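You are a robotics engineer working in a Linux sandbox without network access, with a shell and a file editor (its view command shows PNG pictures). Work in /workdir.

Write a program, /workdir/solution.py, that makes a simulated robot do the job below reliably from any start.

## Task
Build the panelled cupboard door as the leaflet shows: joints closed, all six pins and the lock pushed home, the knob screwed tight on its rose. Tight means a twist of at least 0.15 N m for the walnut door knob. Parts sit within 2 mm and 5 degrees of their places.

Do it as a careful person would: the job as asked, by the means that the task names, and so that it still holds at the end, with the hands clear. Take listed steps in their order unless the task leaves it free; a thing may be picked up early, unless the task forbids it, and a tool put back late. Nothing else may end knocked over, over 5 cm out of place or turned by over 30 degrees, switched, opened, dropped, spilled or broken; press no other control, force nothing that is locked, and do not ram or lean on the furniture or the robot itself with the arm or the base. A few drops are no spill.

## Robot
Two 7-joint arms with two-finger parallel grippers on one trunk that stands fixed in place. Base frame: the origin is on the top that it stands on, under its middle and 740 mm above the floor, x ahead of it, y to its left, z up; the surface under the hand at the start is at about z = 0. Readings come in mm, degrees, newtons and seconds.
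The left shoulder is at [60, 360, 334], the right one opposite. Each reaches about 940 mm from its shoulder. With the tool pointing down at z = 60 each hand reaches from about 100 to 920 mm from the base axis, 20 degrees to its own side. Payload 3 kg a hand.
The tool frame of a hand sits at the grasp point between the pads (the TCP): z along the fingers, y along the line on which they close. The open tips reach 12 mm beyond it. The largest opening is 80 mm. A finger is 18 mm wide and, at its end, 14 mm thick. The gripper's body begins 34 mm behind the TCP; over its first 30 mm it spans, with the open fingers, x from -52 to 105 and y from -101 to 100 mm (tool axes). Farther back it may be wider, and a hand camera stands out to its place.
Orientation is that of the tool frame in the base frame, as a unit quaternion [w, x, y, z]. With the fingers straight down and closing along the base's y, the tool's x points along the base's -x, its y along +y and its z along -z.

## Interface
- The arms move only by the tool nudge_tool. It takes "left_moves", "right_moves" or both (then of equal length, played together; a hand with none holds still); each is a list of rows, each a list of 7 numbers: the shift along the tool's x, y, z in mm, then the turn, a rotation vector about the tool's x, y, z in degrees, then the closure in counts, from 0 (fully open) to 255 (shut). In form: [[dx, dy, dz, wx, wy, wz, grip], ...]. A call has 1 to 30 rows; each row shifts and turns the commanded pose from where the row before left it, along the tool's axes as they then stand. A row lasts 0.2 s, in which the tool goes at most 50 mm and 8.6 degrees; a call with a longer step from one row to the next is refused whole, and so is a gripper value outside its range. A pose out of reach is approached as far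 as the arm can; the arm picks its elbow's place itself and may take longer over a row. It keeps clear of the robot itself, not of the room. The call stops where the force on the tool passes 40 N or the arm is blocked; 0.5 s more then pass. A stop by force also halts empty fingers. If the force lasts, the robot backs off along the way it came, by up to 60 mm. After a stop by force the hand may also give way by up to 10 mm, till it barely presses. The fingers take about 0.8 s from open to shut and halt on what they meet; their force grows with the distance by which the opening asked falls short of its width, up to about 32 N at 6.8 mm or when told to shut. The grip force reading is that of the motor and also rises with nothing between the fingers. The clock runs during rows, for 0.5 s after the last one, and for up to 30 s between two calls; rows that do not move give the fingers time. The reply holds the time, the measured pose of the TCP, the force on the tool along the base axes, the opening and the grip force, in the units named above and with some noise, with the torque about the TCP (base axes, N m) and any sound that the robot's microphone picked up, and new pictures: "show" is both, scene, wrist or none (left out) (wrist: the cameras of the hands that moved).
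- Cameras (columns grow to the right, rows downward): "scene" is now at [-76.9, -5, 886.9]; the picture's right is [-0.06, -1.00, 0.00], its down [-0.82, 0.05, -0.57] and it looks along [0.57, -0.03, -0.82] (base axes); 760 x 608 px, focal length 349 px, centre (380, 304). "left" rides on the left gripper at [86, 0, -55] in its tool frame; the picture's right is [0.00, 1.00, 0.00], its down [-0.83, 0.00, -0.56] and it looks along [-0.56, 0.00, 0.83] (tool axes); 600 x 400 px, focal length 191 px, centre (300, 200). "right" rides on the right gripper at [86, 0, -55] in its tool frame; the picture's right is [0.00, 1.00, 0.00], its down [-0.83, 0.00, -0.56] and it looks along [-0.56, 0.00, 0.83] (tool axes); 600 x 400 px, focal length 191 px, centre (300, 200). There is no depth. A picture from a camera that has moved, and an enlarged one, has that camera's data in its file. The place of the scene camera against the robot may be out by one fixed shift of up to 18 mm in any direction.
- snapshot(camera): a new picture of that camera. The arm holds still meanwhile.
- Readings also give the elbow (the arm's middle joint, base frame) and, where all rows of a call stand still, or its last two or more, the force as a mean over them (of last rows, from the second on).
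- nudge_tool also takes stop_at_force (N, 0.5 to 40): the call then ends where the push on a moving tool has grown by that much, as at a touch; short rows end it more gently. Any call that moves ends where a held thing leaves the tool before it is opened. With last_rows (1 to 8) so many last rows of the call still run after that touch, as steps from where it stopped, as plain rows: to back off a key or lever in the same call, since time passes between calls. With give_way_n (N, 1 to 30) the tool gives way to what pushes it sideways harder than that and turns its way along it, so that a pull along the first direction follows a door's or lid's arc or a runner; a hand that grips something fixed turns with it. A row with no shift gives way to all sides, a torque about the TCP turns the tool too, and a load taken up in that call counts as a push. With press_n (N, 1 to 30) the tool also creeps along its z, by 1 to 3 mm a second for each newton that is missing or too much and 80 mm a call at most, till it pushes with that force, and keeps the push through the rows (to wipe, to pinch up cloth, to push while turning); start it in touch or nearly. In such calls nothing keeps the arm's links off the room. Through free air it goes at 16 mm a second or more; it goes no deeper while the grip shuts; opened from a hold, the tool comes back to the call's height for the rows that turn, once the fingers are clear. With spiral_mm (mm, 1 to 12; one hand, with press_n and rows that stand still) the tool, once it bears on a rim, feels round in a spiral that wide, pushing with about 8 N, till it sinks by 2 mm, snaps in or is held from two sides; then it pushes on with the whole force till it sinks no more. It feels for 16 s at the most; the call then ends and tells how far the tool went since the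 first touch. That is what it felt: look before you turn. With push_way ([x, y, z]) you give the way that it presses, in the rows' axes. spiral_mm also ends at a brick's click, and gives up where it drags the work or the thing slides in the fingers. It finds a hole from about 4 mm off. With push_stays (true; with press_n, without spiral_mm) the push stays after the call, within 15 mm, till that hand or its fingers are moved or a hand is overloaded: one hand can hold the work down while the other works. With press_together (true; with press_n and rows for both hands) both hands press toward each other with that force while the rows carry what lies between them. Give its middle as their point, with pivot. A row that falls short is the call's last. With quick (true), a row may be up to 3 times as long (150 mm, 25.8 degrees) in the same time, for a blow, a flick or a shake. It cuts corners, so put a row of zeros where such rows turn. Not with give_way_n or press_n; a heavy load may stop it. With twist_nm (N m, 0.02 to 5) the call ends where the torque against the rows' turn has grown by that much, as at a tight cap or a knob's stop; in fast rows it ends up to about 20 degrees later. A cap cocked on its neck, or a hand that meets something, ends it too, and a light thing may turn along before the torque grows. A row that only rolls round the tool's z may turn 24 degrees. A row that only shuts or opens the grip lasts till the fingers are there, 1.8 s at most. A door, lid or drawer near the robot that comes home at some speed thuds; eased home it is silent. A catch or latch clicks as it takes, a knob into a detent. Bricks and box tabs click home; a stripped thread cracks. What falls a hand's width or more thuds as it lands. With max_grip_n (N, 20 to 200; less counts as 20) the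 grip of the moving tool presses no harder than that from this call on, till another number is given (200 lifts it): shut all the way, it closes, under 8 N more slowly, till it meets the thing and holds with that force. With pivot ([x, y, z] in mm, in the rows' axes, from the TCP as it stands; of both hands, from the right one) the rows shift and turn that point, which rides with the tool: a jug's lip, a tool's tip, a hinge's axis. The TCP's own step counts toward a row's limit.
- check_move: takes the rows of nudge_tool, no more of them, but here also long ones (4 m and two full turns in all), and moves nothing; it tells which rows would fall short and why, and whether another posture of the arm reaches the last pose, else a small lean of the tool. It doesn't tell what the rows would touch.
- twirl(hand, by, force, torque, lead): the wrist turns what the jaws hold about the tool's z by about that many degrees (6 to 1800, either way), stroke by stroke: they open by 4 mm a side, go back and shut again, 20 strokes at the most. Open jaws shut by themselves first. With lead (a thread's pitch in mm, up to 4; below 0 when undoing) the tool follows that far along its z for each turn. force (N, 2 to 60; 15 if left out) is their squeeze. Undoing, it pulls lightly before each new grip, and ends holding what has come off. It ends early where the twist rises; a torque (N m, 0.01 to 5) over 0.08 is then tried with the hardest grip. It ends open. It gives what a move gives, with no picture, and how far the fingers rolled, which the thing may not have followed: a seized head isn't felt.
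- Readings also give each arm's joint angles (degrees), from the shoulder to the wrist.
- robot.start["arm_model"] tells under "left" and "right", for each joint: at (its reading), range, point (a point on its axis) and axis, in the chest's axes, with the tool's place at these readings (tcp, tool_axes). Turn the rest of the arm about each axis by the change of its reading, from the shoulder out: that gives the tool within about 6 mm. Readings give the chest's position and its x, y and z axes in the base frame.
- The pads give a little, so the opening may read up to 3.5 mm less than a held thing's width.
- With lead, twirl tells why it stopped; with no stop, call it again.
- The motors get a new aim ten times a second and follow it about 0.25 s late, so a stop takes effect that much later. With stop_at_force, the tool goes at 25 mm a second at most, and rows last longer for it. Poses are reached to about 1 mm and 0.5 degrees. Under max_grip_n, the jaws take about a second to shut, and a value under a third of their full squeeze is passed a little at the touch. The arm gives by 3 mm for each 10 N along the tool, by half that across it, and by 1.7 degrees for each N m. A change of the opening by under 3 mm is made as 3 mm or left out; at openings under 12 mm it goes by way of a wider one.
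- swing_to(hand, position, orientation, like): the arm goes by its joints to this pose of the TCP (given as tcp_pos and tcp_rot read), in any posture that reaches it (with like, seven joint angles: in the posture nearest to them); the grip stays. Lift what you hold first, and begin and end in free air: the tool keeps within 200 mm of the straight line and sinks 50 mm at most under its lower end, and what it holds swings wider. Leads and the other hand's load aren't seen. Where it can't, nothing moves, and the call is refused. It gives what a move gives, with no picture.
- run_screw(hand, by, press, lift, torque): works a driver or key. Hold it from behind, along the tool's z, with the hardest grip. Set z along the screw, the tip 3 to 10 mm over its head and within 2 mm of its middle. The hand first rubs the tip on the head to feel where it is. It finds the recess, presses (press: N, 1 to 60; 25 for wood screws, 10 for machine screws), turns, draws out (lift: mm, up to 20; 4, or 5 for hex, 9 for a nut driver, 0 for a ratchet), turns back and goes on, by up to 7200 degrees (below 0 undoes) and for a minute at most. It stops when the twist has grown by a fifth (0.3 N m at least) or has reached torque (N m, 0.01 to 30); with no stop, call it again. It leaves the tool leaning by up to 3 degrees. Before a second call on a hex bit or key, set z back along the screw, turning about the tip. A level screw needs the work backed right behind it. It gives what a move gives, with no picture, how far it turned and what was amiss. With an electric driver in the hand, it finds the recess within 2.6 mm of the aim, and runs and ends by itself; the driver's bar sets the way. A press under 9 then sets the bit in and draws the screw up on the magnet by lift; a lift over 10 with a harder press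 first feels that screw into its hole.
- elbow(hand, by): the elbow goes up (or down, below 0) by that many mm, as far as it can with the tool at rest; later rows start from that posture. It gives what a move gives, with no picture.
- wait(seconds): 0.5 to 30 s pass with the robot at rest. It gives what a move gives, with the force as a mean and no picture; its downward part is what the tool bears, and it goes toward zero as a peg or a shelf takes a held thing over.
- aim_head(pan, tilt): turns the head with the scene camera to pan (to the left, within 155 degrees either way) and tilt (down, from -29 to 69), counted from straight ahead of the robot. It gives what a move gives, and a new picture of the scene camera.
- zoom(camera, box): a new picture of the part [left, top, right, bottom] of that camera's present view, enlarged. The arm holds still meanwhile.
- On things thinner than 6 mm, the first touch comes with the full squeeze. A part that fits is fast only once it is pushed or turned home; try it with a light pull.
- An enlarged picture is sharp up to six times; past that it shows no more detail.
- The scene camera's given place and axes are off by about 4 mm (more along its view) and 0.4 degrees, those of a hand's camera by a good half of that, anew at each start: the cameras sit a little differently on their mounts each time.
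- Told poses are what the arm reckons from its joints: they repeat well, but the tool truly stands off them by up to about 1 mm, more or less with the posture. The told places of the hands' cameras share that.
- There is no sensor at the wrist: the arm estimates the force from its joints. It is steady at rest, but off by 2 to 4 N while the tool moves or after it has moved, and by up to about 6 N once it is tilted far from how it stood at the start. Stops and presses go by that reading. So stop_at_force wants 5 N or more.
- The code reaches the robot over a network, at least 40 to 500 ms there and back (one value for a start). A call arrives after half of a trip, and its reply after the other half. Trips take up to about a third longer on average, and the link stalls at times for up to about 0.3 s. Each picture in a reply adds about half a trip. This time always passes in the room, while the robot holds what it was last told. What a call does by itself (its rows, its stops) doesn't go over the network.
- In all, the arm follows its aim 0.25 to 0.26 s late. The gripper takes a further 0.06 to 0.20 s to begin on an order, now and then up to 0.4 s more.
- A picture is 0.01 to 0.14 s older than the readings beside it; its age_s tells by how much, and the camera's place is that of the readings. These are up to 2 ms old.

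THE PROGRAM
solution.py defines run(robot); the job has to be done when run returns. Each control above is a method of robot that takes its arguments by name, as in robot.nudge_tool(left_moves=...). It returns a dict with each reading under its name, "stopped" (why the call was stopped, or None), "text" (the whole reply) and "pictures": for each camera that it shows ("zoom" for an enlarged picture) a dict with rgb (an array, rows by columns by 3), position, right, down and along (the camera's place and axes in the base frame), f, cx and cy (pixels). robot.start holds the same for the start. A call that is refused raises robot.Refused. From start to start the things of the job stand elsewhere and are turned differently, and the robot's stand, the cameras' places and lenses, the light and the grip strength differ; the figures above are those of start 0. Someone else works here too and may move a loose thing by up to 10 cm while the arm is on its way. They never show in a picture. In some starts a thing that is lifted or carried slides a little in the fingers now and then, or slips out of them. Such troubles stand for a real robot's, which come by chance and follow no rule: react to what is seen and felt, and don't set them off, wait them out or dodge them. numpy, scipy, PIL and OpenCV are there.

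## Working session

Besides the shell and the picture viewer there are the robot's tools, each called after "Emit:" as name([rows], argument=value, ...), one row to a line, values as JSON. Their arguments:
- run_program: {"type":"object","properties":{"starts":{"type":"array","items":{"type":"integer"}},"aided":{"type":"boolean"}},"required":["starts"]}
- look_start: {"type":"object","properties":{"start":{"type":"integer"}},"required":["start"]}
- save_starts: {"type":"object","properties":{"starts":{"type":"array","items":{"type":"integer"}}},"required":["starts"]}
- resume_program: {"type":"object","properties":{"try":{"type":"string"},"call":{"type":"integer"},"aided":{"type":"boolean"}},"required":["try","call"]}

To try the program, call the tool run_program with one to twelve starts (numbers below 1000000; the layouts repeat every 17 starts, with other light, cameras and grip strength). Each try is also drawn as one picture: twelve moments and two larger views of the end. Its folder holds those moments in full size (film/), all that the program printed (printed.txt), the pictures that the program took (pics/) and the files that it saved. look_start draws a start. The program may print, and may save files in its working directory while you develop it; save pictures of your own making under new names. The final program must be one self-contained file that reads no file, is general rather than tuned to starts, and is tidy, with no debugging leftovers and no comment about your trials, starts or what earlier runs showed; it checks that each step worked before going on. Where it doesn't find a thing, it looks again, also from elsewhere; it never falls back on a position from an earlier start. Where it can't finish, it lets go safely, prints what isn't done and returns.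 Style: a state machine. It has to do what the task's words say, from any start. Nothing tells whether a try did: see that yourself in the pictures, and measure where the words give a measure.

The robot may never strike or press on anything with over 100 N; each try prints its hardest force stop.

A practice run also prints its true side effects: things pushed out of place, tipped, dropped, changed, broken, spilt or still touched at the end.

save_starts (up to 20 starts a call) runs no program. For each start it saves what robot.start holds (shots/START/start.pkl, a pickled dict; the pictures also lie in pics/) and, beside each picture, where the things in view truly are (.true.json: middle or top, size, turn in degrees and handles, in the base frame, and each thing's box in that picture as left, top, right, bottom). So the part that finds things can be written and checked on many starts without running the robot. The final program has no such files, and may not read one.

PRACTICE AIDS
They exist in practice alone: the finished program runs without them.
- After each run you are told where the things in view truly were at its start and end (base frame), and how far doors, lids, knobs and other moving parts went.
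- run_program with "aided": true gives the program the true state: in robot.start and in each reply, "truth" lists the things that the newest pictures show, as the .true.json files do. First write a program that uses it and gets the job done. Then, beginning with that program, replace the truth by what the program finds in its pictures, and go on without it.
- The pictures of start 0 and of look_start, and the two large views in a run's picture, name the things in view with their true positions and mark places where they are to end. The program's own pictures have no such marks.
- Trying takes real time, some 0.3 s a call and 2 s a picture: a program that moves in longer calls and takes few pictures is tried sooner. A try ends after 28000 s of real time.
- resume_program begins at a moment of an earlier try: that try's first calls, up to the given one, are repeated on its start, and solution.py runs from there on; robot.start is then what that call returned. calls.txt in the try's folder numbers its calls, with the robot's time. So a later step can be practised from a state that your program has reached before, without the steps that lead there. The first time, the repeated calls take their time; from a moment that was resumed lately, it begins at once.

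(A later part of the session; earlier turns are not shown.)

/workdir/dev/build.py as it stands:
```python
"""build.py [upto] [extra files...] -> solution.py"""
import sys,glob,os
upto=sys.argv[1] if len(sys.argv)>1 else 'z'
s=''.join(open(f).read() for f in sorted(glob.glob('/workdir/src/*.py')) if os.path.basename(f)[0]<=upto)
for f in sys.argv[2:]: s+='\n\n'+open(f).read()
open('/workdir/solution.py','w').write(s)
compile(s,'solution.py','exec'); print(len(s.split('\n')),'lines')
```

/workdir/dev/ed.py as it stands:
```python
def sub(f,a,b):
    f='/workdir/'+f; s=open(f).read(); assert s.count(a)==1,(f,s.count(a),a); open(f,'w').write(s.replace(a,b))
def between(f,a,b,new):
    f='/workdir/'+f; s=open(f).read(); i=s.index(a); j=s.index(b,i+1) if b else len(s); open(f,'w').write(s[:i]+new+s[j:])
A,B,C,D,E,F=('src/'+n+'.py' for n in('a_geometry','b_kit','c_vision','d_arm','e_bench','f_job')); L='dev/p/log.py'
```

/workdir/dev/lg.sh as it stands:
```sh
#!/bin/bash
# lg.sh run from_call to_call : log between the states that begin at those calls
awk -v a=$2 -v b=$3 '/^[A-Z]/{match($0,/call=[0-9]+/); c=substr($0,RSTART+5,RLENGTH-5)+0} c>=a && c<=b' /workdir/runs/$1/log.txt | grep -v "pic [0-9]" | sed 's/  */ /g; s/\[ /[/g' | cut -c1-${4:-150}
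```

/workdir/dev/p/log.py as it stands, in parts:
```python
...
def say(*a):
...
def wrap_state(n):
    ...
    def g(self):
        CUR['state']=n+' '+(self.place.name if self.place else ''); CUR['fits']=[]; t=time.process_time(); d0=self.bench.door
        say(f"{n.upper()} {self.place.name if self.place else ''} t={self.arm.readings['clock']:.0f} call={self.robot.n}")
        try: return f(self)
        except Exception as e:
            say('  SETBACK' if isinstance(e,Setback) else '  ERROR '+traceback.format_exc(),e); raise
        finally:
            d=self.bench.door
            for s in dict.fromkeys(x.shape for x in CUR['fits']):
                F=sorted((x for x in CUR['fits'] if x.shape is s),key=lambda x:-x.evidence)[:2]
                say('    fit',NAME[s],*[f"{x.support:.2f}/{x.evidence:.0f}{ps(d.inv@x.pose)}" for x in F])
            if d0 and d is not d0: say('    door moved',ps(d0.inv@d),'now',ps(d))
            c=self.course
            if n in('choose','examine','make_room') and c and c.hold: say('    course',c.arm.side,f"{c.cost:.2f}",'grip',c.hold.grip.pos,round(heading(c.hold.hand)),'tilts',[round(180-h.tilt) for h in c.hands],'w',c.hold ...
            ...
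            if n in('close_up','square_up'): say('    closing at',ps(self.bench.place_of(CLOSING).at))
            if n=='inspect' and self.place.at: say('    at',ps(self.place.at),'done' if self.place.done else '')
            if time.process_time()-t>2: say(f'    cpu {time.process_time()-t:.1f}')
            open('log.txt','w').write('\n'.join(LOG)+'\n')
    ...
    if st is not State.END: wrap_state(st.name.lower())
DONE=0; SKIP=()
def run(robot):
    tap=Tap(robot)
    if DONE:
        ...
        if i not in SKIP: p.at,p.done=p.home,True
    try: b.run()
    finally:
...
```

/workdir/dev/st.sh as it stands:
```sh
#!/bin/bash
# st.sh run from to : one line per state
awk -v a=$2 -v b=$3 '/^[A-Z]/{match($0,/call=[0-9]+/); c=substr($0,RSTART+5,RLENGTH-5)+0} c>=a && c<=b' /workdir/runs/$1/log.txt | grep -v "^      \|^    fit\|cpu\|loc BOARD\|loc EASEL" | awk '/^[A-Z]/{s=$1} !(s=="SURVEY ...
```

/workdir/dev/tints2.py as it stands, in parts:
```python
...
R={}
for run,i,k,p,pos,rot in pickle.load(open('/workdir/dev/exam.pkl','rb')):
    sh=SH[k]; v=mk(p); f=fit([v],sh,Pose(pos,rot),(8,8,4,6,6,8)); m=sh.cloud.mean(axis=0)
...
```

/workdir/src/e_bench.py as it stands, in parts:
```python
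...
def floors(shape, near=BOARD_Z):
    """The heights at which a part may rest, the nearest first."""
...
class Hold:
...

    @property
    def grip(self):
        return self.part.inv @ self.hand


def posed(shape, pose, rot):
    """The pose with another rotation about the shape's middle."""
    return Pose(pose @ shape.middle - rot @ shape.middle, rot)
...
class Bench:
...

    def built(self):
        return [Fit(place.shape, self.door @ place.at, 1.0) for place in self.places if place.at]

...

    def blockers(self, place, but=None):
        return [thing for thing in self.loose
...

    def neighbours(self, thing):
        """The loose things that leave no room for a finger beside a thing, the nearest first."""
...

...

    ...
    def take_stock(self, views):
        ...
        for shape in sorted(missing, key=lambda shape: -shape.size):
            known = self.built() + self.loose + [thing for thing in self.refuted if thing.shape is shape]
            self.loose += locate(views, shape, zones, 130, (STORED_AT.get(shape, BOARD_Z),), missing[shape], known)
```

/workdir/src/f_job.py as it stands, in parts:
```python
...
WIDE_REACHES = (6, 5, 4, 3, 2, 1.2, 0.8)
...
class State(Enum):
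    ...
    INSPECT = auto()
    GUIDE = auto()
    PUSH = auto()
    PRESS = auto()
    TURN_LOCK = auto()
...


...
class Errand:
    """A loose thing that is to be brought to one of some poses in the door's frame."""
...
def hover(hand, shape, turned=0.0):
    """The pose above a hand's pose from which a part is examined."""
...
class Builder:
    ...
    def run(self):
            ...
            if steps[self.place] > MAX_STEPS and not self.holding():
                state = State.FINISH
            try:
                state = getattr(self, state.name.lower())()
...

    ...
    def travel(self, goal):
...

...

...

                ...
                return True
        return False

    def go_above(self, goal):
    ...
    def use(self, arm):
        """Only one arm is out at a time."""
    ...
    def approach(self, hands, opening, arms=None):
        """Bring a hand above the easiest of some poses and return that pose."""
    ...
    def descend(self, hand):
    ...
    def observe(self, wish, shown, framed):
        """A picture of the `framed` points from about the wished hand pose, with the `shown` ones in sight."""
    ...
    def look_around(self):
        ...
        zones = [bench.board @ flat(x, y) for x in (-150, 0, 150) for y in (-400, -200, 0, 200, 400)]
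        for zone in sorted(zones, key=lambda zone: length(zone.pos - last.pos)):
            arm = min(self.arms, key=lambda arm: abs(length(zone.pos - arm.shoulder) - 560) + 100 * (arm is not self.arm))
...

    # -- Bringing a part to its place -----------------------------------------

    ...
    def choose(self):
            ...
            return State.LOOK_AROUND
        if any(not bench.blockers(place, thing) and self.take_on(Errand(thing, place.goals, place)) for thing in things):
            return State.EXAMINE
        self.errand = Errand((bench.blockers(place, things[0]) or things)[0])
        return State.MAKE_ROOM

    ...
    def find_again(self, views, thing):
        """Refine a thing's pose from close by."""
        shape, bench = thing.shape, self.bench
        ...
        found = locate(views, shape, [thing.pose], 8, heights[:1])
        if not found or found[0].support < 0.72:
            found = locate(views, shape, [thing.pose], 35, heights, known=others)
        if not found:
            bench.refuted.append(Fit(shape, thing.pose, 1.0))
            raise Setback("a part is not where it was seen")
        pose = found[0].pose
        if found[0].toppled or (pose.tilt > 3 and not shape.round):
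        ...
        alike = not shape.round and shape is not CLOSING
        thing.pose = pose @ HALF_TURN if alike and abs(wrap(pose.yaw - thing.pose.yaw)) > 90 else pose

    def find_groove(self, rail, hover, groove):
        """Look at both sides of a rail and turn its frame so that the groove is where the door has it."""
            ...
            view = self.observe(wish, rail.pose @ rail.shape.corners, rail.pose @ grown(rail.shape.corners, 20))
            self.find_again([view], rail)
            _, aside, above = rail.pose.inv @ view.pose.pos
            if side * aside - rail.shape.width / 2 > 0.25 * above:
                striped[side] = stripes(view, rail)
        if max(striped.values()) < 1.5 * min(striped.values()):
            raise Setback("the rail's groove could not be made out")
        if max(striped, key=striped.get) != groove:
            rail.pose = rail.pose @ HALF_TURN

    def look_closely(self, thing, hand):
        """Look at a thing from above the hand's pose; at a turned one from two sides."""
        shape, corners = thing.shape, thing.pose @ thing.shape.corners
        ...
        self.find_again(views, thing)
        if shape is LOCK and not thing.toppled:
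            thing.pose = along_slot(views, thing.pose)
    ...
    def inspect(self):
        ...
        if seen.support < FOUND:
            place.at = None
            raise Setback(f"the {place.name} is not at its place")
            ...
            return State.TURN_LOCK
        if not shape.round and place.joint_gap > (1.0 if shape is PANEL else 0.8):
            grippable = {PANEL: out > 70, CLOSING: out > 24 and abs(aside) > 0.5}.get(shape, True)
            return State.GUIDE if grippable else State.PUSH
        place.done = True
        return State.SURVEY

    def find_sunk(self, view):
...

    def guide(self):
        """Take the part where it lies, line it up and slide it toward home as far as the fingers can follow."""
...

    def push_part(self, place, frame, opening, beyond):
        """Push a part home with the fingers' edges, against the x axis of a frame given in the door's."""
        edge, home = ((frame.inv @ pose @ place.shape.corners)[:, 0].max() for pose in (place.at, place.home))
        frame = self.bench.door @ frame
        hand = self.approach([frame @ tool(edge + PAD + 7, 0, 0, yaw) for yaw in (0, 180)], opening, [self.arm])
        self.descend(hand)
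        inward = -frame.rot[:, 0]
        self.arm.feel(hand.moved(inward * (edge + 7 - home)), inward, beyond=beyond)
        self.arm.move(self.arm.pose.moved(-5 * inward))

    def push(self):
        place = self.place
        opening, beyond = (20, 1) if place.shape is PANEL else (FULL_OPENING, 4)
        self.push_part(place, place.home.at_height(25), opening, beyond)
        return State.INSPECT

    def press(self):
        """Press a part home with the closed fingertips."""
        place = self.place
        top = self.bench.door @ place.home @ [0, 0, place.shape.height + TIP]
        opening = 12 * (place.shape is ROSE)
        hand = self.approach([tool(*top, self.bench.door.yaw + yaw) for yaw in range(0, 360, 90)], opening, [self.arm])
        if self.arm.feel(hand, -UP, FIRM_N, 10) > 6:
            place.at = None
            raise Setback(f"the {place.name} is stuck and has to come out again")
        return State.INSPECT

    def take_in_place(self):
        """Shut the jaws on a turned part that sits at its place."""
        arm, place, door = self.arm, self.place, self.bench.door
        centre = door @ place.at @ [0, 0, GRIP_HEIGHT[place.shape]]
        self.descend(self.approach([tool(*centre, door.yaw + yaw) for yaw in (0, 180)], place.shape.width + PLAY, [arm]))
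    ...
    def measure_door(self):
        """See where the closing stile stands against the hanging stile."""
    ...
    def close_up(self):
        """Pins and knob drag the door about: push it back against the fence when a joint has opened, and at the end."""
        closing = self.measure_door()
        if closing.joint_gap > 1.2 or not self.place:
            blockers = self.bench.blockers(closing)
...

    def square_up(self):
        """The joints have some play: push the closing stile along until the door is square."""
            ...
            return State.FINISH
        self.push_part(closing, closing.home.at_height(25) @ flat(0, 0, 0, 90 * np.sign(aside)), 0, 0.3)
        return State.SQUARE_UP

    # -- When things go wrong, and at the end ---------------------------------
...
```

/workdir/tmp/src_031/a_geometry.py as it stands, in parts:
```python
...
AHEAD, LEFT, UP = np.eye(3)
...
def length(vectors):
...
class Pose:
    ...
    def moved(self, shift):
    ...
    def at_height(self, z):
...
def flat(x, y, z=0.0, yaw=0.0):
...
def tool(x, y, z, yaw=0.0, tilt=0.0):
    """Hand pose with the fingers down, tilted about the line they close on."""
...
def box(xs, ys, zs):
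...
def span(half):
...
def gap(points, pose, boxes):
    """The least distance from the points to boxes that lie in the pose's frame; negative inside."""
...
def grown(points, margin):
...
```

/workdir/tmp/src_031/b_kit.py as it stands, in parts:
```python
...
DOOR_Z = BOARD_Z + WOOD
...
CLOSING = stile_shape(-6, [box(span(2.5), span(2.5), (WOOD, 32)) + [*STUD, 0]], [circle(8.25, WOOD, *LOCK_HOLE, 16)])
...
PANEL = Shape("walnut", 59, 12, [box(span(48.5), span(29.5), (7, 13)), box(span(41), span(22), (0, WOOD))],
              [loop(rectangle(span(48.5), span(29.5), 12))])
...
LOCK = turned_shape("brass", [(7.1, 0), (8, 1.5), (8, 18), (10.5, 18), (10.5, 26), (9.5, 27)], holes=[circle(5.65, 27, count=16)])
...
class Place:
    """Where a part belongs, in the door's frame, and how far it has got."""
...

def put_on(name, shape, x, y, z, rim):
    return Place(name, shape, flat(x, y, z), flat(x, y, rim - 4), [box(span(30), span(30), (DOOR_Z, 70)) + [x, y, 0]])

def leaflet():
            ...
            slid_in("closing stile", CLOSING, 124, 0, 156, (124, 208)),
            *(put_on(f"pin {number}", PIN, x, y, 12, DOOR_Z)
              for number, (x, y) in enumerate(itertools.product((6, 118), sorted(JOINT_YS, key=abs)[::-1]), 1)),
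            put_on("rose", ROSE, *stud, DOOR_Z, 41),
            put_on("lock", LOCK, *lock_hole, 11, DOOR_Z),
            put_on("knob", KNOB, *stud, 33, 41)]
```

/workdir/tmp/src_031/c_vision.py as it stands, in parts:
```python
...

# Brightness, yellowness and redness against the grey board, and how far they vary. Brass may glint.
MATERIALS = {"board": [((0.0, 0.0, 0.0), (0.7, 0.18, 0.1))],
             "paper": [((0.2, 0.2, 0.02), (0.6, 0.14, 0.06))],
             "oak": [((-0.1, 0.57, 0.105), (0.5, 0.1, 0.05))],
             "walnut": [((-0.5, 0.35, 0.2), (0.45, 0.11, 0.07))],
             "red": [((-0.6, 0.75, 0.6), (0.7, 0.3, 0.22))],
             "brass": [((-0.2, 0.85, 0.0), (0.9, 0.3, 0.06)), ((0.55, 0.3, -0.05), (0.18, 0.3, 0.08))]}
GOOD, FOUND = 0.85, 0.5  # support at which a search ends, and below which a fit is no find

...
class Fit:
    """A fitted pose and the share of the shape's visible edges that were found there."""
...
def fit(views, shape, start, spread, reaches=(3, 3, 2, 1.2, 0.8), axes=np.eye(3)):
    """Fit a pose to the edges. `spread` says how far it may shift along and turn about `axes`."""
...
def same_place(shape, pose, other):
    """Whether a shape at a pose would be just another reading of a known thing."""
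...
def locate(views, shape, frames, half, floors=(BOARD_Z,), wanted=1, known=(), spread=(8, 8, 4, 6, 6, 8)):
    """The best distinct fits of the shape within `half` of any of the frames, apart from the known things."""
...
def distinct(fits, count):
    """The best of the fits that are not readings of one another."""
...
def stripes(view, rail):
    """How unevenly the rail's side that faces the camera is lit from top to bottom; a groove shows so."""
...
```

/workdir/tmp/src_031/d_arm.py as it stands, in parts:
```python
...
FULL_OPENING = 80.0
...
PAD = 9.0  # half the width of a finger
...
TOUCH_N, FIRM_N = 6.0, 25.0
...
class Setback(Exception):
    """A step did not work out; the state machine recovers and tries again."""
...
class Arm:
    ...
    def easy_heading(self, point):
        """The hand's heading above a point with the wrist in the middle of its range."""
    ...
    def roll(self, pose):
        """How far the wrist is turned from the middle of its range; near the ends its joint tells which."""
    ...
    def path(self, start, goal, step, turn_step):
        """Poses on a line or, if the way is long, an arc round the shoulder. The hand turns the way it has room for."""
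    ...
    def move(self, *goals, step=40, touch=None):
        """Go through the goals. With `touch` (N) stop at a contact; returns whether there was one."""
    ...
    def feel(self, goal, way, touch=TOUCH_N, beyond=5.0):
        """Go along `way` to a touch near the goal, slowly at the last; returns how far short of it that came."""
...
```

```bash
cd /workdir && for d in runs/02[45]_* runs/03[12]_*; do awk -v n=${d#runs/} '/^[A-Z]/{s=$1" "$2} s=="SET_DOWN knob" && /TOUCH/ && k<3 {gsub(/[\[\]]/," "); o=o" "$6; k++} s=="GRASP knob" && /grip/ {gsub(/[\[\]]/," "); g=$4} s=="SCREW knob" && /twirl/ {gsub(/[\[\]]/," "); e=$6} END{if(o!="") printf "%s g%s:%s end %s | ",substr(n,10),g,o,e}' $d/log.txt; done; echo; dev/lg.sh 032_start210 92 100 | cut -c1-150; dev/lg.sh 032_start208 205 213 | cut -c1-170
```

```text
15 g26.6: 64.3 end 59.6 | 3 g25.7: 64.4 end 62.8 | 4 g26.: 63.9 end 65.5 | 5 g25.6: 63.5 end 58.3 | 7 g26.1: 63.7 end 59.2 | 10 g26.1: 67.1 67.8 67.2 end 60. | 11 g25.6: 63.9 end 59.6 | 12 g26.2: 63.9 end 60.9 | 13 g26.1: 64. end 61.3 | 14 g25.7: 63.6 end 59.8 | 16 g26.6: 63.8 end 62.6 | 6 g26.2: 64.3 end 61.1 | 8 g25.6: 66.1 66.9 66.8 end 59.5 | 102 g25.2: 63.3 end 59.3 | 103 g25.7: 64. end 58.2 | 104 g26.1: 66.5 66.5 67.1 end 59.8 | 108 g25.8: 63.8 end 53.7 | 111 g26.3: 68. 67.9 64.8 end 61. | 113 g26.3: 64.2 end 57.4 | 114 g26.5: 63.2 end 58.2 | 117 g25.6: 64.1 end 60.8 | 204 g25.9: 64.9 67.6 67.9 end 60.1 | 207 g25.9: 63.9 end 59.4 | 208 g25.4: 65.7 63.3 end 58.2 | 209 g25.7: 63.8 end 58.5 | 210 g26.4: 64.3 end 58.2 | 211 g26.1: 64.2 end 60.9 | 212 g26.1: 67.6 67.4 67.4 end 59.1 | 213 g26.7: 64.6 end 58.8 | 
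CARRY top rail t=148 call=92
 #94 nudge r [139.2 -175.2 69.2] y0 w37.8 g21 F[-0.8 -0.8 -2.8] j3=5 e574 
 true [139.2 -175.3] z[53.0, 85.0] y-90 t0
 fit CLOSING 1.00/135[139.1 -175.2 53.5 y-89.8 t0] 1.00/135[139.2 -175.2 53.4 y-89.8 t0]
 grip [0. 0.1 15.2] 0.0
SET_DOWN top rail t=151 call=95
 #97 nudge r [140.2 -175.3 69.3] y-0 w37.8 g21 F[-2.1 1.6 -3.1] j3=5 e573 
 #98 nudge r [140.2 -175. 46.1] y0 w37.8 g21 F[-0.6 -0.2 -1.1] j3=4 e560 TOUCH 
 SETBACK the part did not go down to its place
RECOVER top rail t=155 call=98
CARRY top rail t=155 call=98
 #100 nudge r [178.8 -185.8 69.3] y78 w37.8 g21 F[-1.1 1.9 -2.2] j3=19 e553 
 true [179.2 -185.4] z[53.0, 86.0] y-12 t0
 fit CLOSING 0.98/131[178.2 -186.1 53.8 y-11.8 t0] 0.98/131[178.2 -186.1 53.8 y-11.8 t0]
 grip [0. 0.1 15.2] 0.0
CHOOSE wide rail t=321 call=206
 course right 0.44 grip [0. 0. 16.] -2 tilts [0, 0] w 59 goal [184.0 -45.0 9.0 y0.0 t0]
EXAMINE upper panel t=321 call=207
 #209 nudge r [-11.7 194.3 135.9] y-2 w57.6 g0 F[2.6 2.7 -0.3] j3=28 e544 
 true [-11.7 193.6] z[9.0, 29.0] y178 t0
 loc PANEL 1.00[-12.8 192.9 8.8 y-2.3 t1]
 course right 0.12 grip [0. 0. 16.] -2 tilts [0, 0] w 59 goal [184.0 -45.0 9.0 y0.0 t0]
GRASP upper panel t=335 call=211
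 #212 nudge r [-10.9 193.6 135.9] y-2 w65.7 g0 F[2.5 2.5 0. ] j3=28 e545 
 #214 nudge r [-13.3 193.6 66.5] y-2 w65.7 g0 F[2.9 2.2 -1.6] j3=25 e511 
 #215 nudge r [-12.2 192.6 24.3] y-2 w65.7 g0 F[2.3 1. -1.3] j3=23 e486 
 #216 nudge r [-12.1 192.5 24.4] y-2 w0.0 g27 F[2.4 1.2 -1.1] j3=23 e486 
 SETBACK the jaws did not close on the part
```

```bash
cd /workdir && dev/lg.sh 032_start212 588 596 | cut -c1-190; dev/lg.sh 032_start213 100 130 | cut -c1-170 | grep -v "loc \|fit [BFR]"
```

```text
INSPECT pin 6 t=761 call=591
 #594 nudge l [116.9 -5. 89.7] y0 w0.0 g18 F[-2.2 0.5 -0.5] j3=0 e573 
 SETBACK the left arm fell short of its goal
 at [118.0 -4.8 13.5 y0.0 t0] 
RECOVER pin 6 t=763 call=594
 #595 nudge l [116.8 -5.1 89.8] y0 w5.9 g0 F[-1.9 0.8 -0.6] j3=0 e573 
 #597 nudge l [116.5 -4.9 109.9] y0 w5.9 g0 F[-1.2 -0.1 0.1] j3=1 e582 
SET_DOWN top rail t=188 call=102
 #104 nudge l [100.3 -89.2 69.9] y0 w39.6 g20 F[2.3 -0.5 -4.1] j3=29 e569 
 #105 nudge l [100. -89.5 29.7] y0 w39.6 g20 F[1.1 0.3 0.5] j3=24 e547 
 #106 nudge l [101.2 -89.2 23.9] y-0 w39.6 g20 F[2.2 0. 0.9] j3=24 e543 TOUCH 
 #107 nudge l [100.6 -88.8 24.1] y-0 w46.8 g0 F[2.4 -0.5 -0.1] j3=24 e543 
INSPECT top rail t=196 call=107
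 #110 nudge l [100.2 -45. 164.6] y0 w46.8 g0 F[3.7 0.1 -2.5] j3=35 e614 
 true [99.7 -88.8] z[9.0, 29.0] y-1 t0
 fit HANGING 0.98/206[0.0 0.0 9.0 y0.0 t0]
 fit TOP_RAIL 1.00/134[99.5 -90.6 9.0 y-0.7 t0] 1.00/134[99.5 -90.6 8.9 y-0.7 t0]
 door moved [0.1 1.6 -0.1 y0.2 t0] now [413.1 75.4 -0.2 y-45.1 t0]
 at [99.5 -90.6 9.0 y-0.7 t0] 
GUIDE top rail t=199 call=111
 #114 nudge l [99. -90.9 66.6] y-1 w46.8 g0 F[2.2 0.2 0.2] j3=28 e569 
 #115 nudge l [100. -90.2 23.2] y-0 w46.8 g0 F[1.8 0. 0.3] j3=23 e543 
 #116 nudge l [100. -90.1 23.1] y-0 w0.0 g15 F[1.8 0. 0.3] j3=23 e543 
 SETBACK the jaws did not close on the top rail
RECOVER top rail t=207 call=116
 #117 nudge l [100. -90.1 23.1] y-0 w6.1 g0 F[1.8 0. 0.2] j3=23 e543 
 #119 nudge l [100.5 -90. 110.6] y-0 w6.1 g0 F[1.6 -0.3 -2.6] j3=31 e591 
FIND_BOARD top rail t=210 call=119
 #121 nudge l [-281.6 290.7 301.5] y45 w6.1 g0 F[2.8 0. -0.6] j3=7 e652 
 door moved [-0.0 -1.5 0.2 y-0.1 t0] now [412.1 74.3 0.0 y-45.2 t0]
SURVEY top rail t=215 call=124
 cpu 11.2
CHOOSE top rail t=215 call=126
 course left 0.06 grip [0. 0. 15.] -49 tilts [0, 0] w 40 goal [100.0 -89.0 9.0 y0.0 t0]
INSPECT top rail t=215 call=126
 #129 nudge r [100.1 -44.7 165.4] y180 w38.5 g0 F[-0.7 -1.9 -0.7] j3=20 e633 
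 true [180.7 -49.9] z[9.0, 29.0] y-2 t0
 SETBACK the top rail is not at its place
 fit HANGING 0.97/203[0.0 0.0 9.0 y0.0 t0]
 fit TOP_RAIL 0.00/0[104.1 -89.1 9.0 y-0.0 t0] 0.00/0[91.9 -89.0 9.0 y0.0 t0]
 door moved [-0.0 0.1 -0.4 y-0.1 t0] now [412.1 74.4 -0.4 y-45.3 t0]
RECOVER top rail t=234 call=130
 #132 nudge r [100.2 -44.4 165.8] y180 w38.5 g0 F[-0.7 -1.9 -0.4] j3=20 e633 
```

```bash
cd /workdir && python3 - <<'EOF'
import sys; sys.path.insert(0,'/workdir/dev')
from ed import *
# colours
sub(C,"and how far they vary. Brass may glint.","and how far they vary. Oak and brass may shine.")
sub(C,'''"oak": [((-0.1, 0.57, 0.105), (0.5, 0.1, 0.05))],''','''"oak": [((-0.1, 0.57, 0.105), (0.5, 0.1, 0.05)), ((0.3, 0.4, 0.07), (0.25, 0.08, 0.04))],''')
sub(C,'''"brass": [((-0.2, 0.85, 0.0), (0.9, 0.3, 0.06)), ((0.55, 0.3, -0.05), (0.18, 0.3, 0.08))]}''',
 '''"brass": [((-0.2, 0.85, 0.0), (0.9, 0.3, 0.06)), ((-0.7, 1.0, 0.065), (0.5, 0.14, 0.04)),
                       ((0.55, 0.3, -0.05), (0.18, 0.3, 0.08))]}''')
# entered heights
sub(B,'''def put_on(name, shape, x, y, z, rim):
    return Place(name, shape, flat(x, y, z), flat(x, y, rim - 4),''','''def put_on(name, shape, x, y, z, entered):
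    return Place(name, shape, flat(x, y, z), flat(x, y, entered),''')
sub(B,"PIN, x, y, 12, DOOR_Z)","PIN, x, y, 12, 25)")
sub(B,"*stud, DOOR_Z, 41)","*stud, DOOR_Z, 37)")
sub(B,"*lock_hole, 11, DOOR_Z)","*lock_hole, 11, 25)")
sub(B,"*stud, 33, 41)","*stud, 33, 37.8)")
sub(B,'''    @property
    def goals(self):''','''    @property
    def splay(self):
        """How far the free tenon of an outer rail has swung outward."""
        return -self.groove * (self.at @ [69, 0, 0] - self.home.pos)[1]

    @property
    def goals(self):''')
# bench
between(E,"    def blockers(self","    def neighbours",'''    def blockers(self, room, but=None):
        """The loose things that reach into boxes in the door's frame."""
        return [thing for thing in self.loose if thing is not but and gap(thing.pose @ thing.shape.bulk, self.door, room) < 0]

    def refute(self, thing):
        """Rule out a find that a close look did not bear out; a convincing one only the second time."""
        again = any(same_place(thing.shape, thing.pose, other) for other in self.refuted)
        self.refuted.append(replace(thing, support=float(again or thing.support < GOOD)))

    def known(self, shape):
        """What a search for the shape is to pass over."""
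        return self.built() + self.loose + [thing for thing in self.refuted if thing.shape is shape]

''')
sub(E,'''            known = self.built() + self.loose + [thing for thing in self.refuted if thing.shape is shape]
''','')
sub(E,"missing[shape], known)","missing[shape], self.known(shape))")
sub(F,"not bench.blockers(place, thing)","not bench.blockers(place.room, thing)")
sub(F,"(bench.blockers(place, things[0]) or things)[0]","(bench.blockers(place.room, things[0]) or things)[0]")
# look around
between(F,"        for zone in sorted(zones, key=lambda zone: length(zone.pos - last.pos)):","    # -- Bringing",'''        things = []
        for zone in sorted(zones, key=lambda zone: length(zone.pos - last.pos)):
            arm = min(self.arms, key=lambda arm: abs(length(zone.pos - arm.shoulder) - 560) + 100 * (arm is not self.arm))
            self.use(arm)
            area = zone @ grown(np.zeros((1, 3)), 90 + shape.size)
            view = self.observe(tool(*zone.pos[:2], 200, arm.easy_heading(zone.pos)), zone @ grown(np.zeros((1, 3)), 60), area)
            things = distinct(things + locate([view], shape, [zone], 110, floors(shape), known=bench.known(shape)), 1)
            if things and things[0].support > FAIR:
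                break
        if not things:
            bench.refuted = []
            raise Setback(f"the {self.place.name} is nowhere to be seen")
        bench.loose += things
        return State.CHOOSE

''')
sub(C,"GOOD, FOUND = 0.85, 0.5  # support at which a search ends, and below which a fit is no find","GOOD, FAIR, FOUND = 0.85, 0.72, 0.5  # grades of a fit's support; below the last it is no find")
# find again
sub(F,'''        """Refine a thing's pose from close by."""''','''        """Refine a thing's pose from close by; returns whether it is there."""''')
sub(F,"found[0].support < 0.72","found[0].support < FAIR")
sub(F,'''            bench.refuted.append(Fit(shape, thing.pose, 1.0))
            raise Setback("a part is not where it was seen")
        pose = found''','''            return False
        pose = found''')
sub(F,'''thing.pose.yaw)) > 90 else pose
''','''thing.pose.yaw)) > 90 else pose
        return True
''')
sub(F,'''            self.find_again([view], rail)
            _, aside, above = rail.pose.inv @ view.pose.pos
            if side * aside - rail.shape.width / 2 > 0.25 * above:
                striped[side] = stripes(view, rail)
        if max(striped.values()) < 1.5 * min(striped.values()):
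            raise Setback("the rail's groove could not be made out")
''','''            found = self.find_again([view], rail)
            _, aside, above = rail.pose.inv @ view.pose.pos
            if found and side * aside - rail.shape.width / 2 > 0.25 * above:
                striped[side] = stripes(view, rail)
        if max(striped.values()) < 1.5 * min(striped.values()):
            self.bench.refute(rail)
            raise Setback("the rail's groove could not be made out")
''')
between(F,'''        """Look at a thing from above the hand's pose; at a turned one from two sides."""''',"        if shape is LOCK and not thing.toppled",'''        """Look at a thing from above the hand's pose, at a turned one from two sides, and if need be from yet another."""
        shape, corners = thing.shape, thing.pose @ thing.shape.corners
        aside = -80 * np.sign(self.arm.roll(hand))
        for turns in ((aside, 0) if shape.round else (0,), (2 * aside,)):
            views = [self.observe(hover(hand, shape, turned), corners, grown(corners, 30)) for turned in turns][::-1]
            if self.find_again(views, thing):
                break
        else:
            self.bench.refute(thing)
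            raise Setback("a part is not where it was seen")
''')
# pushes
sub(F,"    GUIDE = auto()\n","    GUIDE = auto()\n    LINE_UP = auto()\n")
sub(F,'''            return State.GUIDE if grippable else State.PUSH
''','''            for rail in self.outer_rails() * (shape is CLOSING):
                seen = fit([view], rail.shape, bench.door @ rail.home, (2, 3, 0.7, 0.5, 0.5, 4), WIDE_REACHES, bench.door.rot)
                rail.at = bench.door.inv @ seen.pose
            return State.GUIDE if grippable else State.LINE_UP if shape is CLOSING else State.PUSH
''')
between(F,"    def push_part(","    def press(self)",'''    def push_part(self, place, frame, opening, beyond, then):
        """Push a part home with the fingers' edges, against the x axis of a frame given in the door's; returns the next state."""
        edge, home = ((frame.inv @ pose @ place.shape.corners)[:, 0].max() for pose in (place.at, place.home))
        blockers = self.bench.blockers([frame @ box((home, edge + 2 * PAD + 12), span(opening / 2 + 20), (-25, 30))])
        if blockers:
            self.errand = Errand(blockers[0])
            return State.MAKE_ROOM
        frame = self.bench.door @ frame
        hand = self.approach([frame @ tool(edge + PAD + 7, 0, 0, yaw) for yaw in (0, 180)], opening, [self.arm])
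        self.descend(hand)
        inward = -frame.rot[:, 0]
        self.arm.feel(hand.moved(inward * (edge + 7 - home)), inward, beyond=beyond)
        self.arm.move(self.arm.pose.moved(-5 * inward))
        place.at = place.home
        return then

    def outer_rails(self):
        return [place for place in self.bench.places if place.groove]

    def line_up(self):
        """The panels may have spread the outer rails: push them back, so that their tenons meet the mortises."""
        rail = max(self.outer_rails(), key=lambda rail: rail.splay)
        if rail.splay < 1:
            return State.PUSH
        return self.push_part(rail, rail.home.at_height(25) @ flat(28, 0, 0, -90 * rail.groove), 0, 0, State.LINE_UP)

    def push(self):
        place = self.place
        opening, beyond = (20, 1) if place.shape is PANEL else (FULL_OPENING, 4)
        return self.push_part(place, place.home.at_height(25), opening, beyond, State.INSPECT)

''')
between(F,"        if self.arm.feel(hand, -UP, FIRM_N, 10) > 6:","            place.at = None",'''        short = self.arm.feel(hand, -UP, FIRM_N, 10)
        self.arm.move(self.arm.pose.moved(UP * 15), touch=FIRM_N)
        if short > 6:
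''')
between(F,"        closing = self.measure_door()\n        if closing.joint_gap > 1.2","    def square_up",'''        closing, following = self.measure_door(), State.CHOOSE
        if closing.joint_gap > 1.2 or not self.place:
            following = self.push_part(closing, flat(0, 10, 34), 20, 10, following)
        self.closed = following is State.CHOOSE
        return following

''')
sub(F,'''        self.push_part(closing, closing.home.at_height(25) @ flat(0, 0, 0, 90 * np.sign(aside)), 0, 0.3)
        return State.SQUARE_UP
''','''        return self.push_part(closing, closing.home.at_height(25) @ flat(0, 0, 0, 90 * np.sign(aside)), 0, 0.3, State.SQUARE_UP)
''')
sub(F,'''                state = State.FINISH
''','''                state, self.trouble = State.FINISH, self.trouble or "no headway"
''')
EOF
cd dev; python3 tints2.py | cut -c1-110 | grep -v "^   .* 0[23].*xx"; (python3 surv.py 0 2 > ../tmp/s0.txt & python3 surv.py 1 2 > ../tmp/s1.txt; wait; sort ../tmp/s0.txt ../tmp/s1.txt | grep "s ")
```

```text
oak 318 share pct [0.42 0.47 0.55 0.74] support pct [0.94 0.97 0.99 1.  ]
    0.42 0.99 [0.46 0.47 0.1 ] 024_start7 52
    0.44 0.99 [0.07 0.44 0.12] 025_start12 27
    0.45 0.99 [0.05 0.45 0.12] 032_start213 22
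    0.45 0.99 [0.08 0.45 0.12] 024_start12 27
    0.46 0.99 [0.3  0.49 0.12] 032_start206 23
walnut 78 share pct [0.5  0.59 0.63 0.77] support pct [0.92 0.96 0.98 1.  ]
    0.50 0.99 [-0.05  0.27  0.17] 025_start14 46
    0.58 1.00 [-0.17  0.29  0.17] 032_start210 66
    0.60 1.00 [-0.15  0.3   0.19] 031_start108 58
    0.61 1.00 [-0.1   0.34  0.2 ] 025_start10 42
    0.61 1.00 [-0.12  0.31  0.2 ] 031_start117 78
red pin 443 share pct [0.57 0.63 0.67 0.83] support pct [0.87 0.89 0.94 0.96]
    0.57 0.90 [-0.46  0.51  0.49] 023_start1 31
    0.58 0.87 [-0.41  0.53  0.48] 023_start1 54
    0.61 0.97 [-0.19  0.5   0.51] 032_start211 89
    0.61 0.96 [-0.47  0.52  0.53] 032_start213 100
    0.62 0.97 [-0.12  0.55  0.53] 025_start10 64
brass rose 72 share pct [0.35 0.45 0.78 0.89] support pct [0.79 0.79 0.8  0.87]
    0.35 0.92 [0.68 0.01 0.02] 031_start104 117
    0.42 0.92 [ 0.76  0.11 -0.01] 024_start15 109
    0.49 0.94 [ 0.67  0.54 -0.04] 031_start117 148
    0.53 0.91 [ 0.72  0.14 -0.01] 025_start10 111
    0.69 0.98 [ 0.28  0.91 -0.04] 024_start15 108
brass lock 66 share pct [0.29 0.34 0.43 0.54] support pct [0.73 0.77 0.8  0.86]
    0.29 0.78 [0.54 0.14 0.03] 019_start9 123
    0.32 0.73 [0.33 0.22 0.04] 031_start111 114
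    0.40 0.86 [-0.07  0.5   0.05] 032_start213 130
    0.40 0.85 [0.15 0.51 0.03] 024_start15 115
    0.42 0.86 [-0.66  0.96  0.06] 025_start13 118
walnut knob 68 share pct [0.55 0.58 0.63 0.7 ] support pct [0.94 0.96 0.97 1.  ]
    0.55 0.98 [-0.65  0.3   0.19] 032_start213 137
    0.57 0.99 [-0.42  0.3   0.18] 031_start111 121
    0.58 0.98 [-0.51  0.3   0.18] 019_start9 130
    0.62 0.95 [-0.79  0.39  0.22] 032_start213 136
    0.62 0.99 [-0.61  0.33  0.2 ] 019_start2 132
018_start0 16.8s brass knob ros 0.71 brass lock bar miss [(0.66, 7, 1)]
019_start0 16.7s brass lock bar miss [(0.67, 7, 1)]
019_start1 14.8s brass knob ros 0.65
019_start9 16.0s brass knob ros 0.70
024_start5 15.0s brass knob ros 0.70 brass lock bar miss [(0.66, 8, 1)]
025_start10 13.8s brass lock bar 0.75
025_start13 14.7s brass knob ros 0.72
025_start8 13.5s brass knob ros 0.71
031_start102 18.6s brass lock bar miss [(0.64, 9, 1)]
031_start104 17.6s brass knob ros 0.69
```

```bash
cd /workdir && python3 - <<'EOF'
import sys; sys.path.insert(0,'/workdir/dev')
from ed import *
between(F,"    def push_part(","    def press(self)",'''    def push_part(self, place, frame, opening, beyond):
        """Push a part home with the fingers' edges, against the x axis of a frame given in the door's.

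        Returns whether there was room for that; if not, the thing in the way becomes the errand.
        """
        edge, home = ((frame.inv @ pose @ place.shape.corners)[:, 0].max() for pose in (place.at, place.home))
        blockers = self.bench.blockers([frame @ box((home, edge + 2 * PAD + 12), span(opening / 2 + 20), (-25, 30))])
        if blockers:
            self.errand = Errand(blockers[0])
            return False
        frame = self.bench.door @ frame
        hand = self.approach([frame @ tool(edge + PAD + 7, 0, 0, yaw) for yaw in (0, 180)], opening, [self.arm])
        self.descend(hand)
        inward = -frame.rot[:, 0]
        self.arm.feel(hand.moved(inward * (edge + 7 - home)), inward, beyond=beyond)
        self.arm.move(self.arm.pose.moved(-5 * inward))
        return True

    def line_up(self):
        """The panels may have spread the outer rails: push them back, so that their tenons meet the mortises."""
        for rail in self.bench.outer_rails():
            if rail.splay > 1 and not self.push_part(rail, rail.home.at_height(25) @ flat(28, 0, 0, -90 * rail.groove), 0, 0):
                return State.MAKE_ROOM
        return State.PUSH

    def push(self):
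        place = self.place
        opening, beyond = (20, 1) if place.shape is PANEL else (FULL_OPENING, 4)
        return State.INSPECT if self.push_part(place, place.home.at_height(25), opening, beyond) else State.MAKE_ROOM

''')
between(F,"        closing, following = self.measure_door()","    def square_up",'''        closing = self.measure_door()
        if closing.joint_gap > 1.2 or not self.place:
            if not self.push_part(closing, flat(0, 10, 34), 20, 10):
                return State.MAKE_ROOM
            closing.at = closing.home
        self.closed = True
        return State.CHOOSE

''')
sub(F,'''        return self.push_part(closing, closing.home.at_height(25) @ flat(0, 0, 0, 90 * np.sign(aside)), 0, 0.3, State.SQUARE_UP)
''','''        frame = closing.home.at_height(25) @ flat(0, 0, 0, 90 * np.sign(aside))
        return State.SQUARE_UP if self.push_part(closing, frame, 0, 0.3) else State.MAKE_ROOM
''')
between(F,"        if not shape.round and place.joint_gap > (1.0","        place.done = True",'''        if not shape.round and place.joint_gap > (1.0 if shape is PANEL else 0.8):
            if shape is CLOSING:
                self.find_outer_rails(view)
                return State.GUIDE if out > 24 and abs(aside) > 0.5 else State.LINE_UP
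            return State.PUSH if shape is PANEL and out < 70 else State.GUIDE
''')
sub(F,"    def guide(self):",'''    def find_outer_rails(self, view):
        door = self.bench.door
        for rail in self.bench.outer_rails():
            rail.at = door.inv @ fit([view], rail.shape, door @ rail.home, (2, 3, 0.7, 0.5, 0.5, 4), WIDE_REACHES, door.rot).pose

    def guide(self):''')
sub(E,"    def built(self):",'''    def outer_rails(self):
        return [place for place in self.places if place.groove]

    def built(self):''')
sub(L,"            if n=='inspect' and self.place.at:","            if n=='line_up': say('    splay',[round(r.splay,1) for r in self.bench.outer_rails()])\n            if n=='inspect' and self.place.at:")
EOF
cat dev/p/done.py; grep -n "" runs/032_start206/calls.txt | sed -n '327,333p' | cut -c1-160; echo 'DONE=7; SKIP=(6,)' > dev/p/done.py; python3 dev/build.py z dev/p/log.py dev/p/done.py
```

```text
DONE=13; MAX_STEPS=70
327:327 481.2 s nudge_tool
328:328 483.0 s nudge_tool
329:329 484.1 s nudge_tool
330:330 484.2 s check_move
331:331 484.5 s check_move
332:332 486.7 s nudge_tool
333:333 486.9 s zoom
1864 lines
```

```bash
cd /workdir && python3 - <<'EOF'
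import sys; sys.path.insert(0,'/workdir/dev')
from ed import *
sub(L,"DONE=0; SKIP=()","DONE=0; SKIP=(); AT={}; UPTO=99")
sub(L,"    try: b.run()","    for i,p in AT.items(): b.bench.places[i].at=p\n    for p in b.bench.places[UPTO:]: p.done=True\n    if UPTO<99: b.closed=True\n    try: b.run()")
EOF
echo 'DONE=6; AT={6:flat(145,0,9)}; UPTO=7' > dev/p/done.py; python3 dev/build.py z dev/p/log.py dev/p/done.py
```

```text
1867 lines
```

Emit:
resume_program(try="032_start206", call=329, aided=true)

```text
start 206: the program ran to its end; ended at 601 s after 77 calls; force stops 0; side effects: none; picture: runs/033_start206/film.png
truly, at the start (base frame, mm): top door rail middle [430.0, -267.0, 19.0], turned -87.0 degrees; narrow door rail middle [430.0, -190.0, 19.0], turned 88.0 degrees; wide door rail middle [351.0, -399.0, 19.0], turned 31.0 degrees; raised walnut panel middle [431.0, 198.0, 19.0], turned 64.0 degrees; raised walnut panel middle [365.0, 308.0, 19.0], turned -80.0 degrees; closing stile middle [578.0, -346.0, 25.0], turned 106.0 degrees; red joint pin middle [512.0, 175.0, 29.0], turned 90.0 degrees; red joint pin middle [512.0, 217.0, 29.0], turned 90.0 degrees; red joint pin middle [512.0, 259.0, 29.0], turned 90.0 degrees; red joint pin middle [554.0, 175.0, 29.0], turned 90.0 degrees; red joint pin middle [554.0, 217.0, 29.0], turned 90.0 degrees; red joint pin middle [554.0, 259.0, 29.0], turned 90.0 degrees; brass lock barrel middle [566.0, 312.0, 23.0], turned 3.0 degrees; brass knob rose middle [622.0, 195.0, 21.0], turned 90.0 degrees; walnut door knob middle [509.0, 413.0, 24.0], turned -90.0 degrees; cupboard door kit board middle [500.0, -5.0, 12.0], turned 90.0 degrees
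truly, at the end (base frame, mm): top door rail middle [451.0, -94.0, 19.0], turned 90.0 degrees; narrow door rail middle [451.0, -10.0, 19.0], turned 90.0 degrees; wide door rail middle [451.0, 79.0, 19.0], turned 90.0 degrees; raised walnut panel middle [450.0, 29.0, 19.0], turned 90.0 degrees; raised walnut panel middle [450.0, -50.0, 19.0], turned -91.0 degrees; closing stile middle [513.0, -5.0, 25.0], turned 90.0 degrees; red joint pin middle [512.0, 175.0, 29.0], turned 90.0 degrees; red joint pin middle [512.0, 217.0, 29.0], turned 90.0 degrees; red joint pin middle [512.0, 259.0, 29.0], turned 90.0 degrees; red joint pin middle [554.0, 175.0, 29.0], turned 90.0 degrees; red joint pin middle [554.0, 217.0, 29.0], turned 90.0 degrees; red joint pin middle [554.0, 259.0, 29.0], turned 90.0 degrees; brass lock barrel middle [566.0, 312.0, 23.0], turned 3.0 degrees; brass knob rose middle [622.0, 195.0, 21.0], turned 90.0 degrees; walnut door knob middle [509.0, 413.0, 24.0], turned -90.0 degrees
The door is built.
real 89 cpu 9
```

```bash
cd /workdir && dev/lg.sh 033_start206 38 80 | cut -c1-130 | grep -v "fit\|loc\|true"
```

```text
SURVEY t=548 call=38
CHOOSE t=548 call=40
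INSPECT closing stile t=548 call=40
 #43 nudge r [100.4 0.2 165.8] y-0 w79.8 g0 F[0.7 0.2 0.3] j3=30 e614 
 door moved [-0.1 -0.2 -0.1 y-0.0 t0] now [388.7 -4.1 -0.1 y-0.1 t0]
 at [144.6 -0.1 9.2 y-3.1 t0] 
LINE_UP closing stile t=556 call=44
 #47 nudge r [90.1 127.1 66.4] y90 w79.8 g0 F[1.4 0.6 0.9] j3=37 e507 
 #48 nudge r [90.2 127.1 66.5] y90 w0.0 g22 F[1.5 0.5 0.8] j3=37 e507 
 #49 nudge r [91. 126.8 25.3] y90 w0.0 g21 F[0.5 -0.6 0.6] j3=35 e482 
 #50 nudge r [89.7 117.7 25.6] y90 w0.0 g21 F[0.9 0.9 0.4] j3=35 e488 
 #51 nudge r [88.7 122.3 25.3] y90 w0.0 g21 F[1.4 -0.6 -0.3] j3=34 e486 
 splay [np.float64(-0.9), np.float64(2.8)]
PUSH closing stile t=567 call=51
 #54 nudge r [185.9 0.5 66.5] y-0 w0.0 g22 F[0.1 0.1 -0.2] j3=21 e535 
 #55 nudge r [185.9 0.6 66.5] y-0 w80.0 g0 F[0.1 0.1 -0.2] j3=21 e534 
 #56 nudge r [184.5 0.2 25.3] y-0 w80.0 g0 F[0.2 0.4 0.5] j3=19 e512 
 #57 nudge r [159. -0.3 25.6] y-0 w80.0 g0 F[0.2 0.5 -0.3] j3=19 e524 
 #58 nudge r [152.1 0.4 25.2] y0 w80.0 g0 F[2.8 -1.6 0.7] j3=19 e526 TOUCH 
 #59 nudge r [156.8 0.1 25.4] y-0 w80.0 g0 F[1.1 -0.4 0.1] j3=19 e525 
INSPECT closing stile t=581 call=59
 #62 nudge r [100.5 -1.4 164.5] y0 w80.0 g0 F[0.4 -0.1 1.1] j3=28 e615 
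 door moved [0.1 0.3 -0.1 y0.1 t0] now [388.8 -3.9 -0.2 y-0.1 t0]
 at [124.0 -0.1 9.2 y0.0 t0] done
SURVEY closing stile t=584 call=63
 #65 nudge r [31.4 -475.2 301.1] y-0 w80.0 g0 F[0.4 0.5 -0.6] j3=1 e652 
CHOOSE closing stile t=588 call=67
SQUARE_UP t=588 call=67
 #70 nudge r [99.4 -0.2 173.3] y-0 w80.0 g0 F[1.6 -1.2 0.1] j3=28 e617 
 door moved [0.1 -0.2 0.3 y0.0 t0] now [388.9 -4.0 0.1 y-0.1 t0]
 closing at [123.9 -0.2 9.3 y-0.0 t0]
FINISH t=595 call=71
 #73 nudge r [99.2 -0.1 173. ] y-0 w80.0 g0 F[1.5 -1.2 0.2] j3=28 e617 
 #75 nudge r [31.7 -475.9 300.2] y0 w80.0 g0 F[1. 0.6 0.3] j3=2 e652 
```

```bash
cd /workdir && echo 'DONE=13; SKIP=(11,); UPTO=13; MAX_STEPS=25' > dev/p/done.py; python3 dev/build.py z dev/p/log.py dev/p/done.py; dev/st.sh 030_start1 0 200 230 | tail -12; python3 dev/sheet2.py tmp/a.png 0.8 030_start1:make_room,examine 2>&1 | tail -1
```

```text
1867 lines
FIND_BOARD @30; door moved [-0.0 0.1 0.0 y-0.0 t0]
INSPECT lock @38; true [125.9 38.3] z[11.0, 38.0] y-179 t0; door moved [-0.1 -0.7 0.2 y-0.2 t0]; at [126.9 39.9 11.1 y1.4 t0] done
TURN_LOCK lock @42
INSPECT lock @50; true [125.8 39.4] z[11.0, 38.0] y160 t0; door moved [0.1 0.5 0.0 y0.1 t0]; at [126.9 39.9 11.2 y-20.1 t0] 
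TURN_LOCK lock @54
INSPECT lock @61; true [126.8 39.7] z[11.0, 38.0] y-179 t0; door moved [0.1 1.3 -0.1 y-0.1 t0]; at [127.0 39.9 11.6 y0.7 t0] done
INSPECT knob @69; true [125.1 -48.3] z[33.0, 62.0] y48 t0; door moved [0.4 0.9 0.5 y0.0 t0]; at [126.9 -47.2 31.9 y0.0 t0] done
SCREW knob @73
INSPECT knob @82; true [126.7 -48.3] z[33.0, 62.0] y52 t0; door moved [0.4 -1.7 0.3 y0.7 t0]; at [126.9 -47.3 31.9 y0.0 t0] done
CLOSE_UP @90; door moved [-0.2 -0.0 -0.8 y-0.1 t0]; closing at [124.0 0.0 9.0 y0.0 t0]
SQUARE_UP @101; door moved [-0.9 -0.1 -0.2 y-0.4 t0]; closing at [123.8 0.4 9.6 y-0.1 t0]
FINISH @105;
ValueError: cannot write empty image
```

Emit:
resume_program(try="023_start1", call=1139, aided=true)

```text
start 1: the program ran to its end; ended at 2268 s after 152 calls; force stops 0; side effects: none; picture: runs/034_start1/film.png
truly, at the start (base frame, mm): top door rail middle [480.0, -217.0, 19.0], turned -87.0 degrees; narrow door rail middle [480.0, -140.0, 19.0], turned 88.0 degrees; wide door rail middle [479.0, -373.0, 19.0], turned -62.0 degrees; raised walnut panel middle [417.0, 249.0, 19.0], turned 111.0 degrees; raised walnut panel middle [458.0, 350.0, 19.0], turned 86.0 degrees; closing stile middle [629.0, 31.0, 25.0], turned -87.0 degrees; red joint pin middle [562.0, 225.0, 29.0], turned 90.0 degrees; red joint pin middle [562.0, 267.0, 29.0], turned 90.0 degrees; red joint pin middle [562.0, 309.0, 29.0], turned 90.0 degrees; red joint pin middle [604.0, 225.0, 29.0], turned 90.0 degrees; red joint pin middle [604.0, 267.0, 29.0], turned 90.0 degrees; red joint pin middle [604.0, 309.0, 29.0], turned 90.0 degrees; brass lock barrel middle [716.0, 175.0, 23.0], turned -89.0 degrees; brass knob rose middle [672.0, 245.0, 21.0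], turned 90.0 degrees; walnut door knob middle [640.0, 444.0, 24.0], turned 173.0 degrees; cupboard door kit board middle [550.0, 45.0, 12.0], turned 90.0 degrees
truly, at the end (base frame, mm): top door rail middle [501.0, -43.0, 19.0], turned 90.0 degrees; narrow door rail middle [501.0, 40.0, 19.0], turned 90.0 degrees; wide door rail middle [501.0, 130.0, 19.0], turned 90.0 degrees; raised walnut panel middle [500.0, 81.0, 19.0], turned 89.0 degrees; raised walnut panel middle [500.0, 1.0, 19.0], turned 90.0 degrees; closing stile middle [566.0, 45.0, 25.0], turned 89.0 degrees; red joint pin middle [659.0, -79.0, 13.0], turned -135.0 degrees; red joint pin middle [445.0, -44.0, 29.0], turned 30.0 degrees; red joint pin middle [445.0, 41.0, 29.0], turned 59.0 degrees; red joint pin middle [558.0, -43.0, 29.0], turned 33.0 degrees; red joint pin middle [562.0, 130.0, 40.0], turned -163.0 degrees; red joint pin middle [445.0, 130.0, 29.0], turned 90.0 degrees; brass lock barrel middle [619.0, 111.0, 23.0], turned -89.0 degrees; brass knob rose middle [617.0, 82.0, 11.0], turned -157.0 degrees; walnut door knob middle [602.0, 65.0, 24.0], turned 172.0 degrees
Not done: pin 5, squaring up (last trouble: the pin 5 is stuck and has to come out again).
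PRESS pin 5: the pin 5 is stuck and has to come @112 
real 189 cpu 50
```

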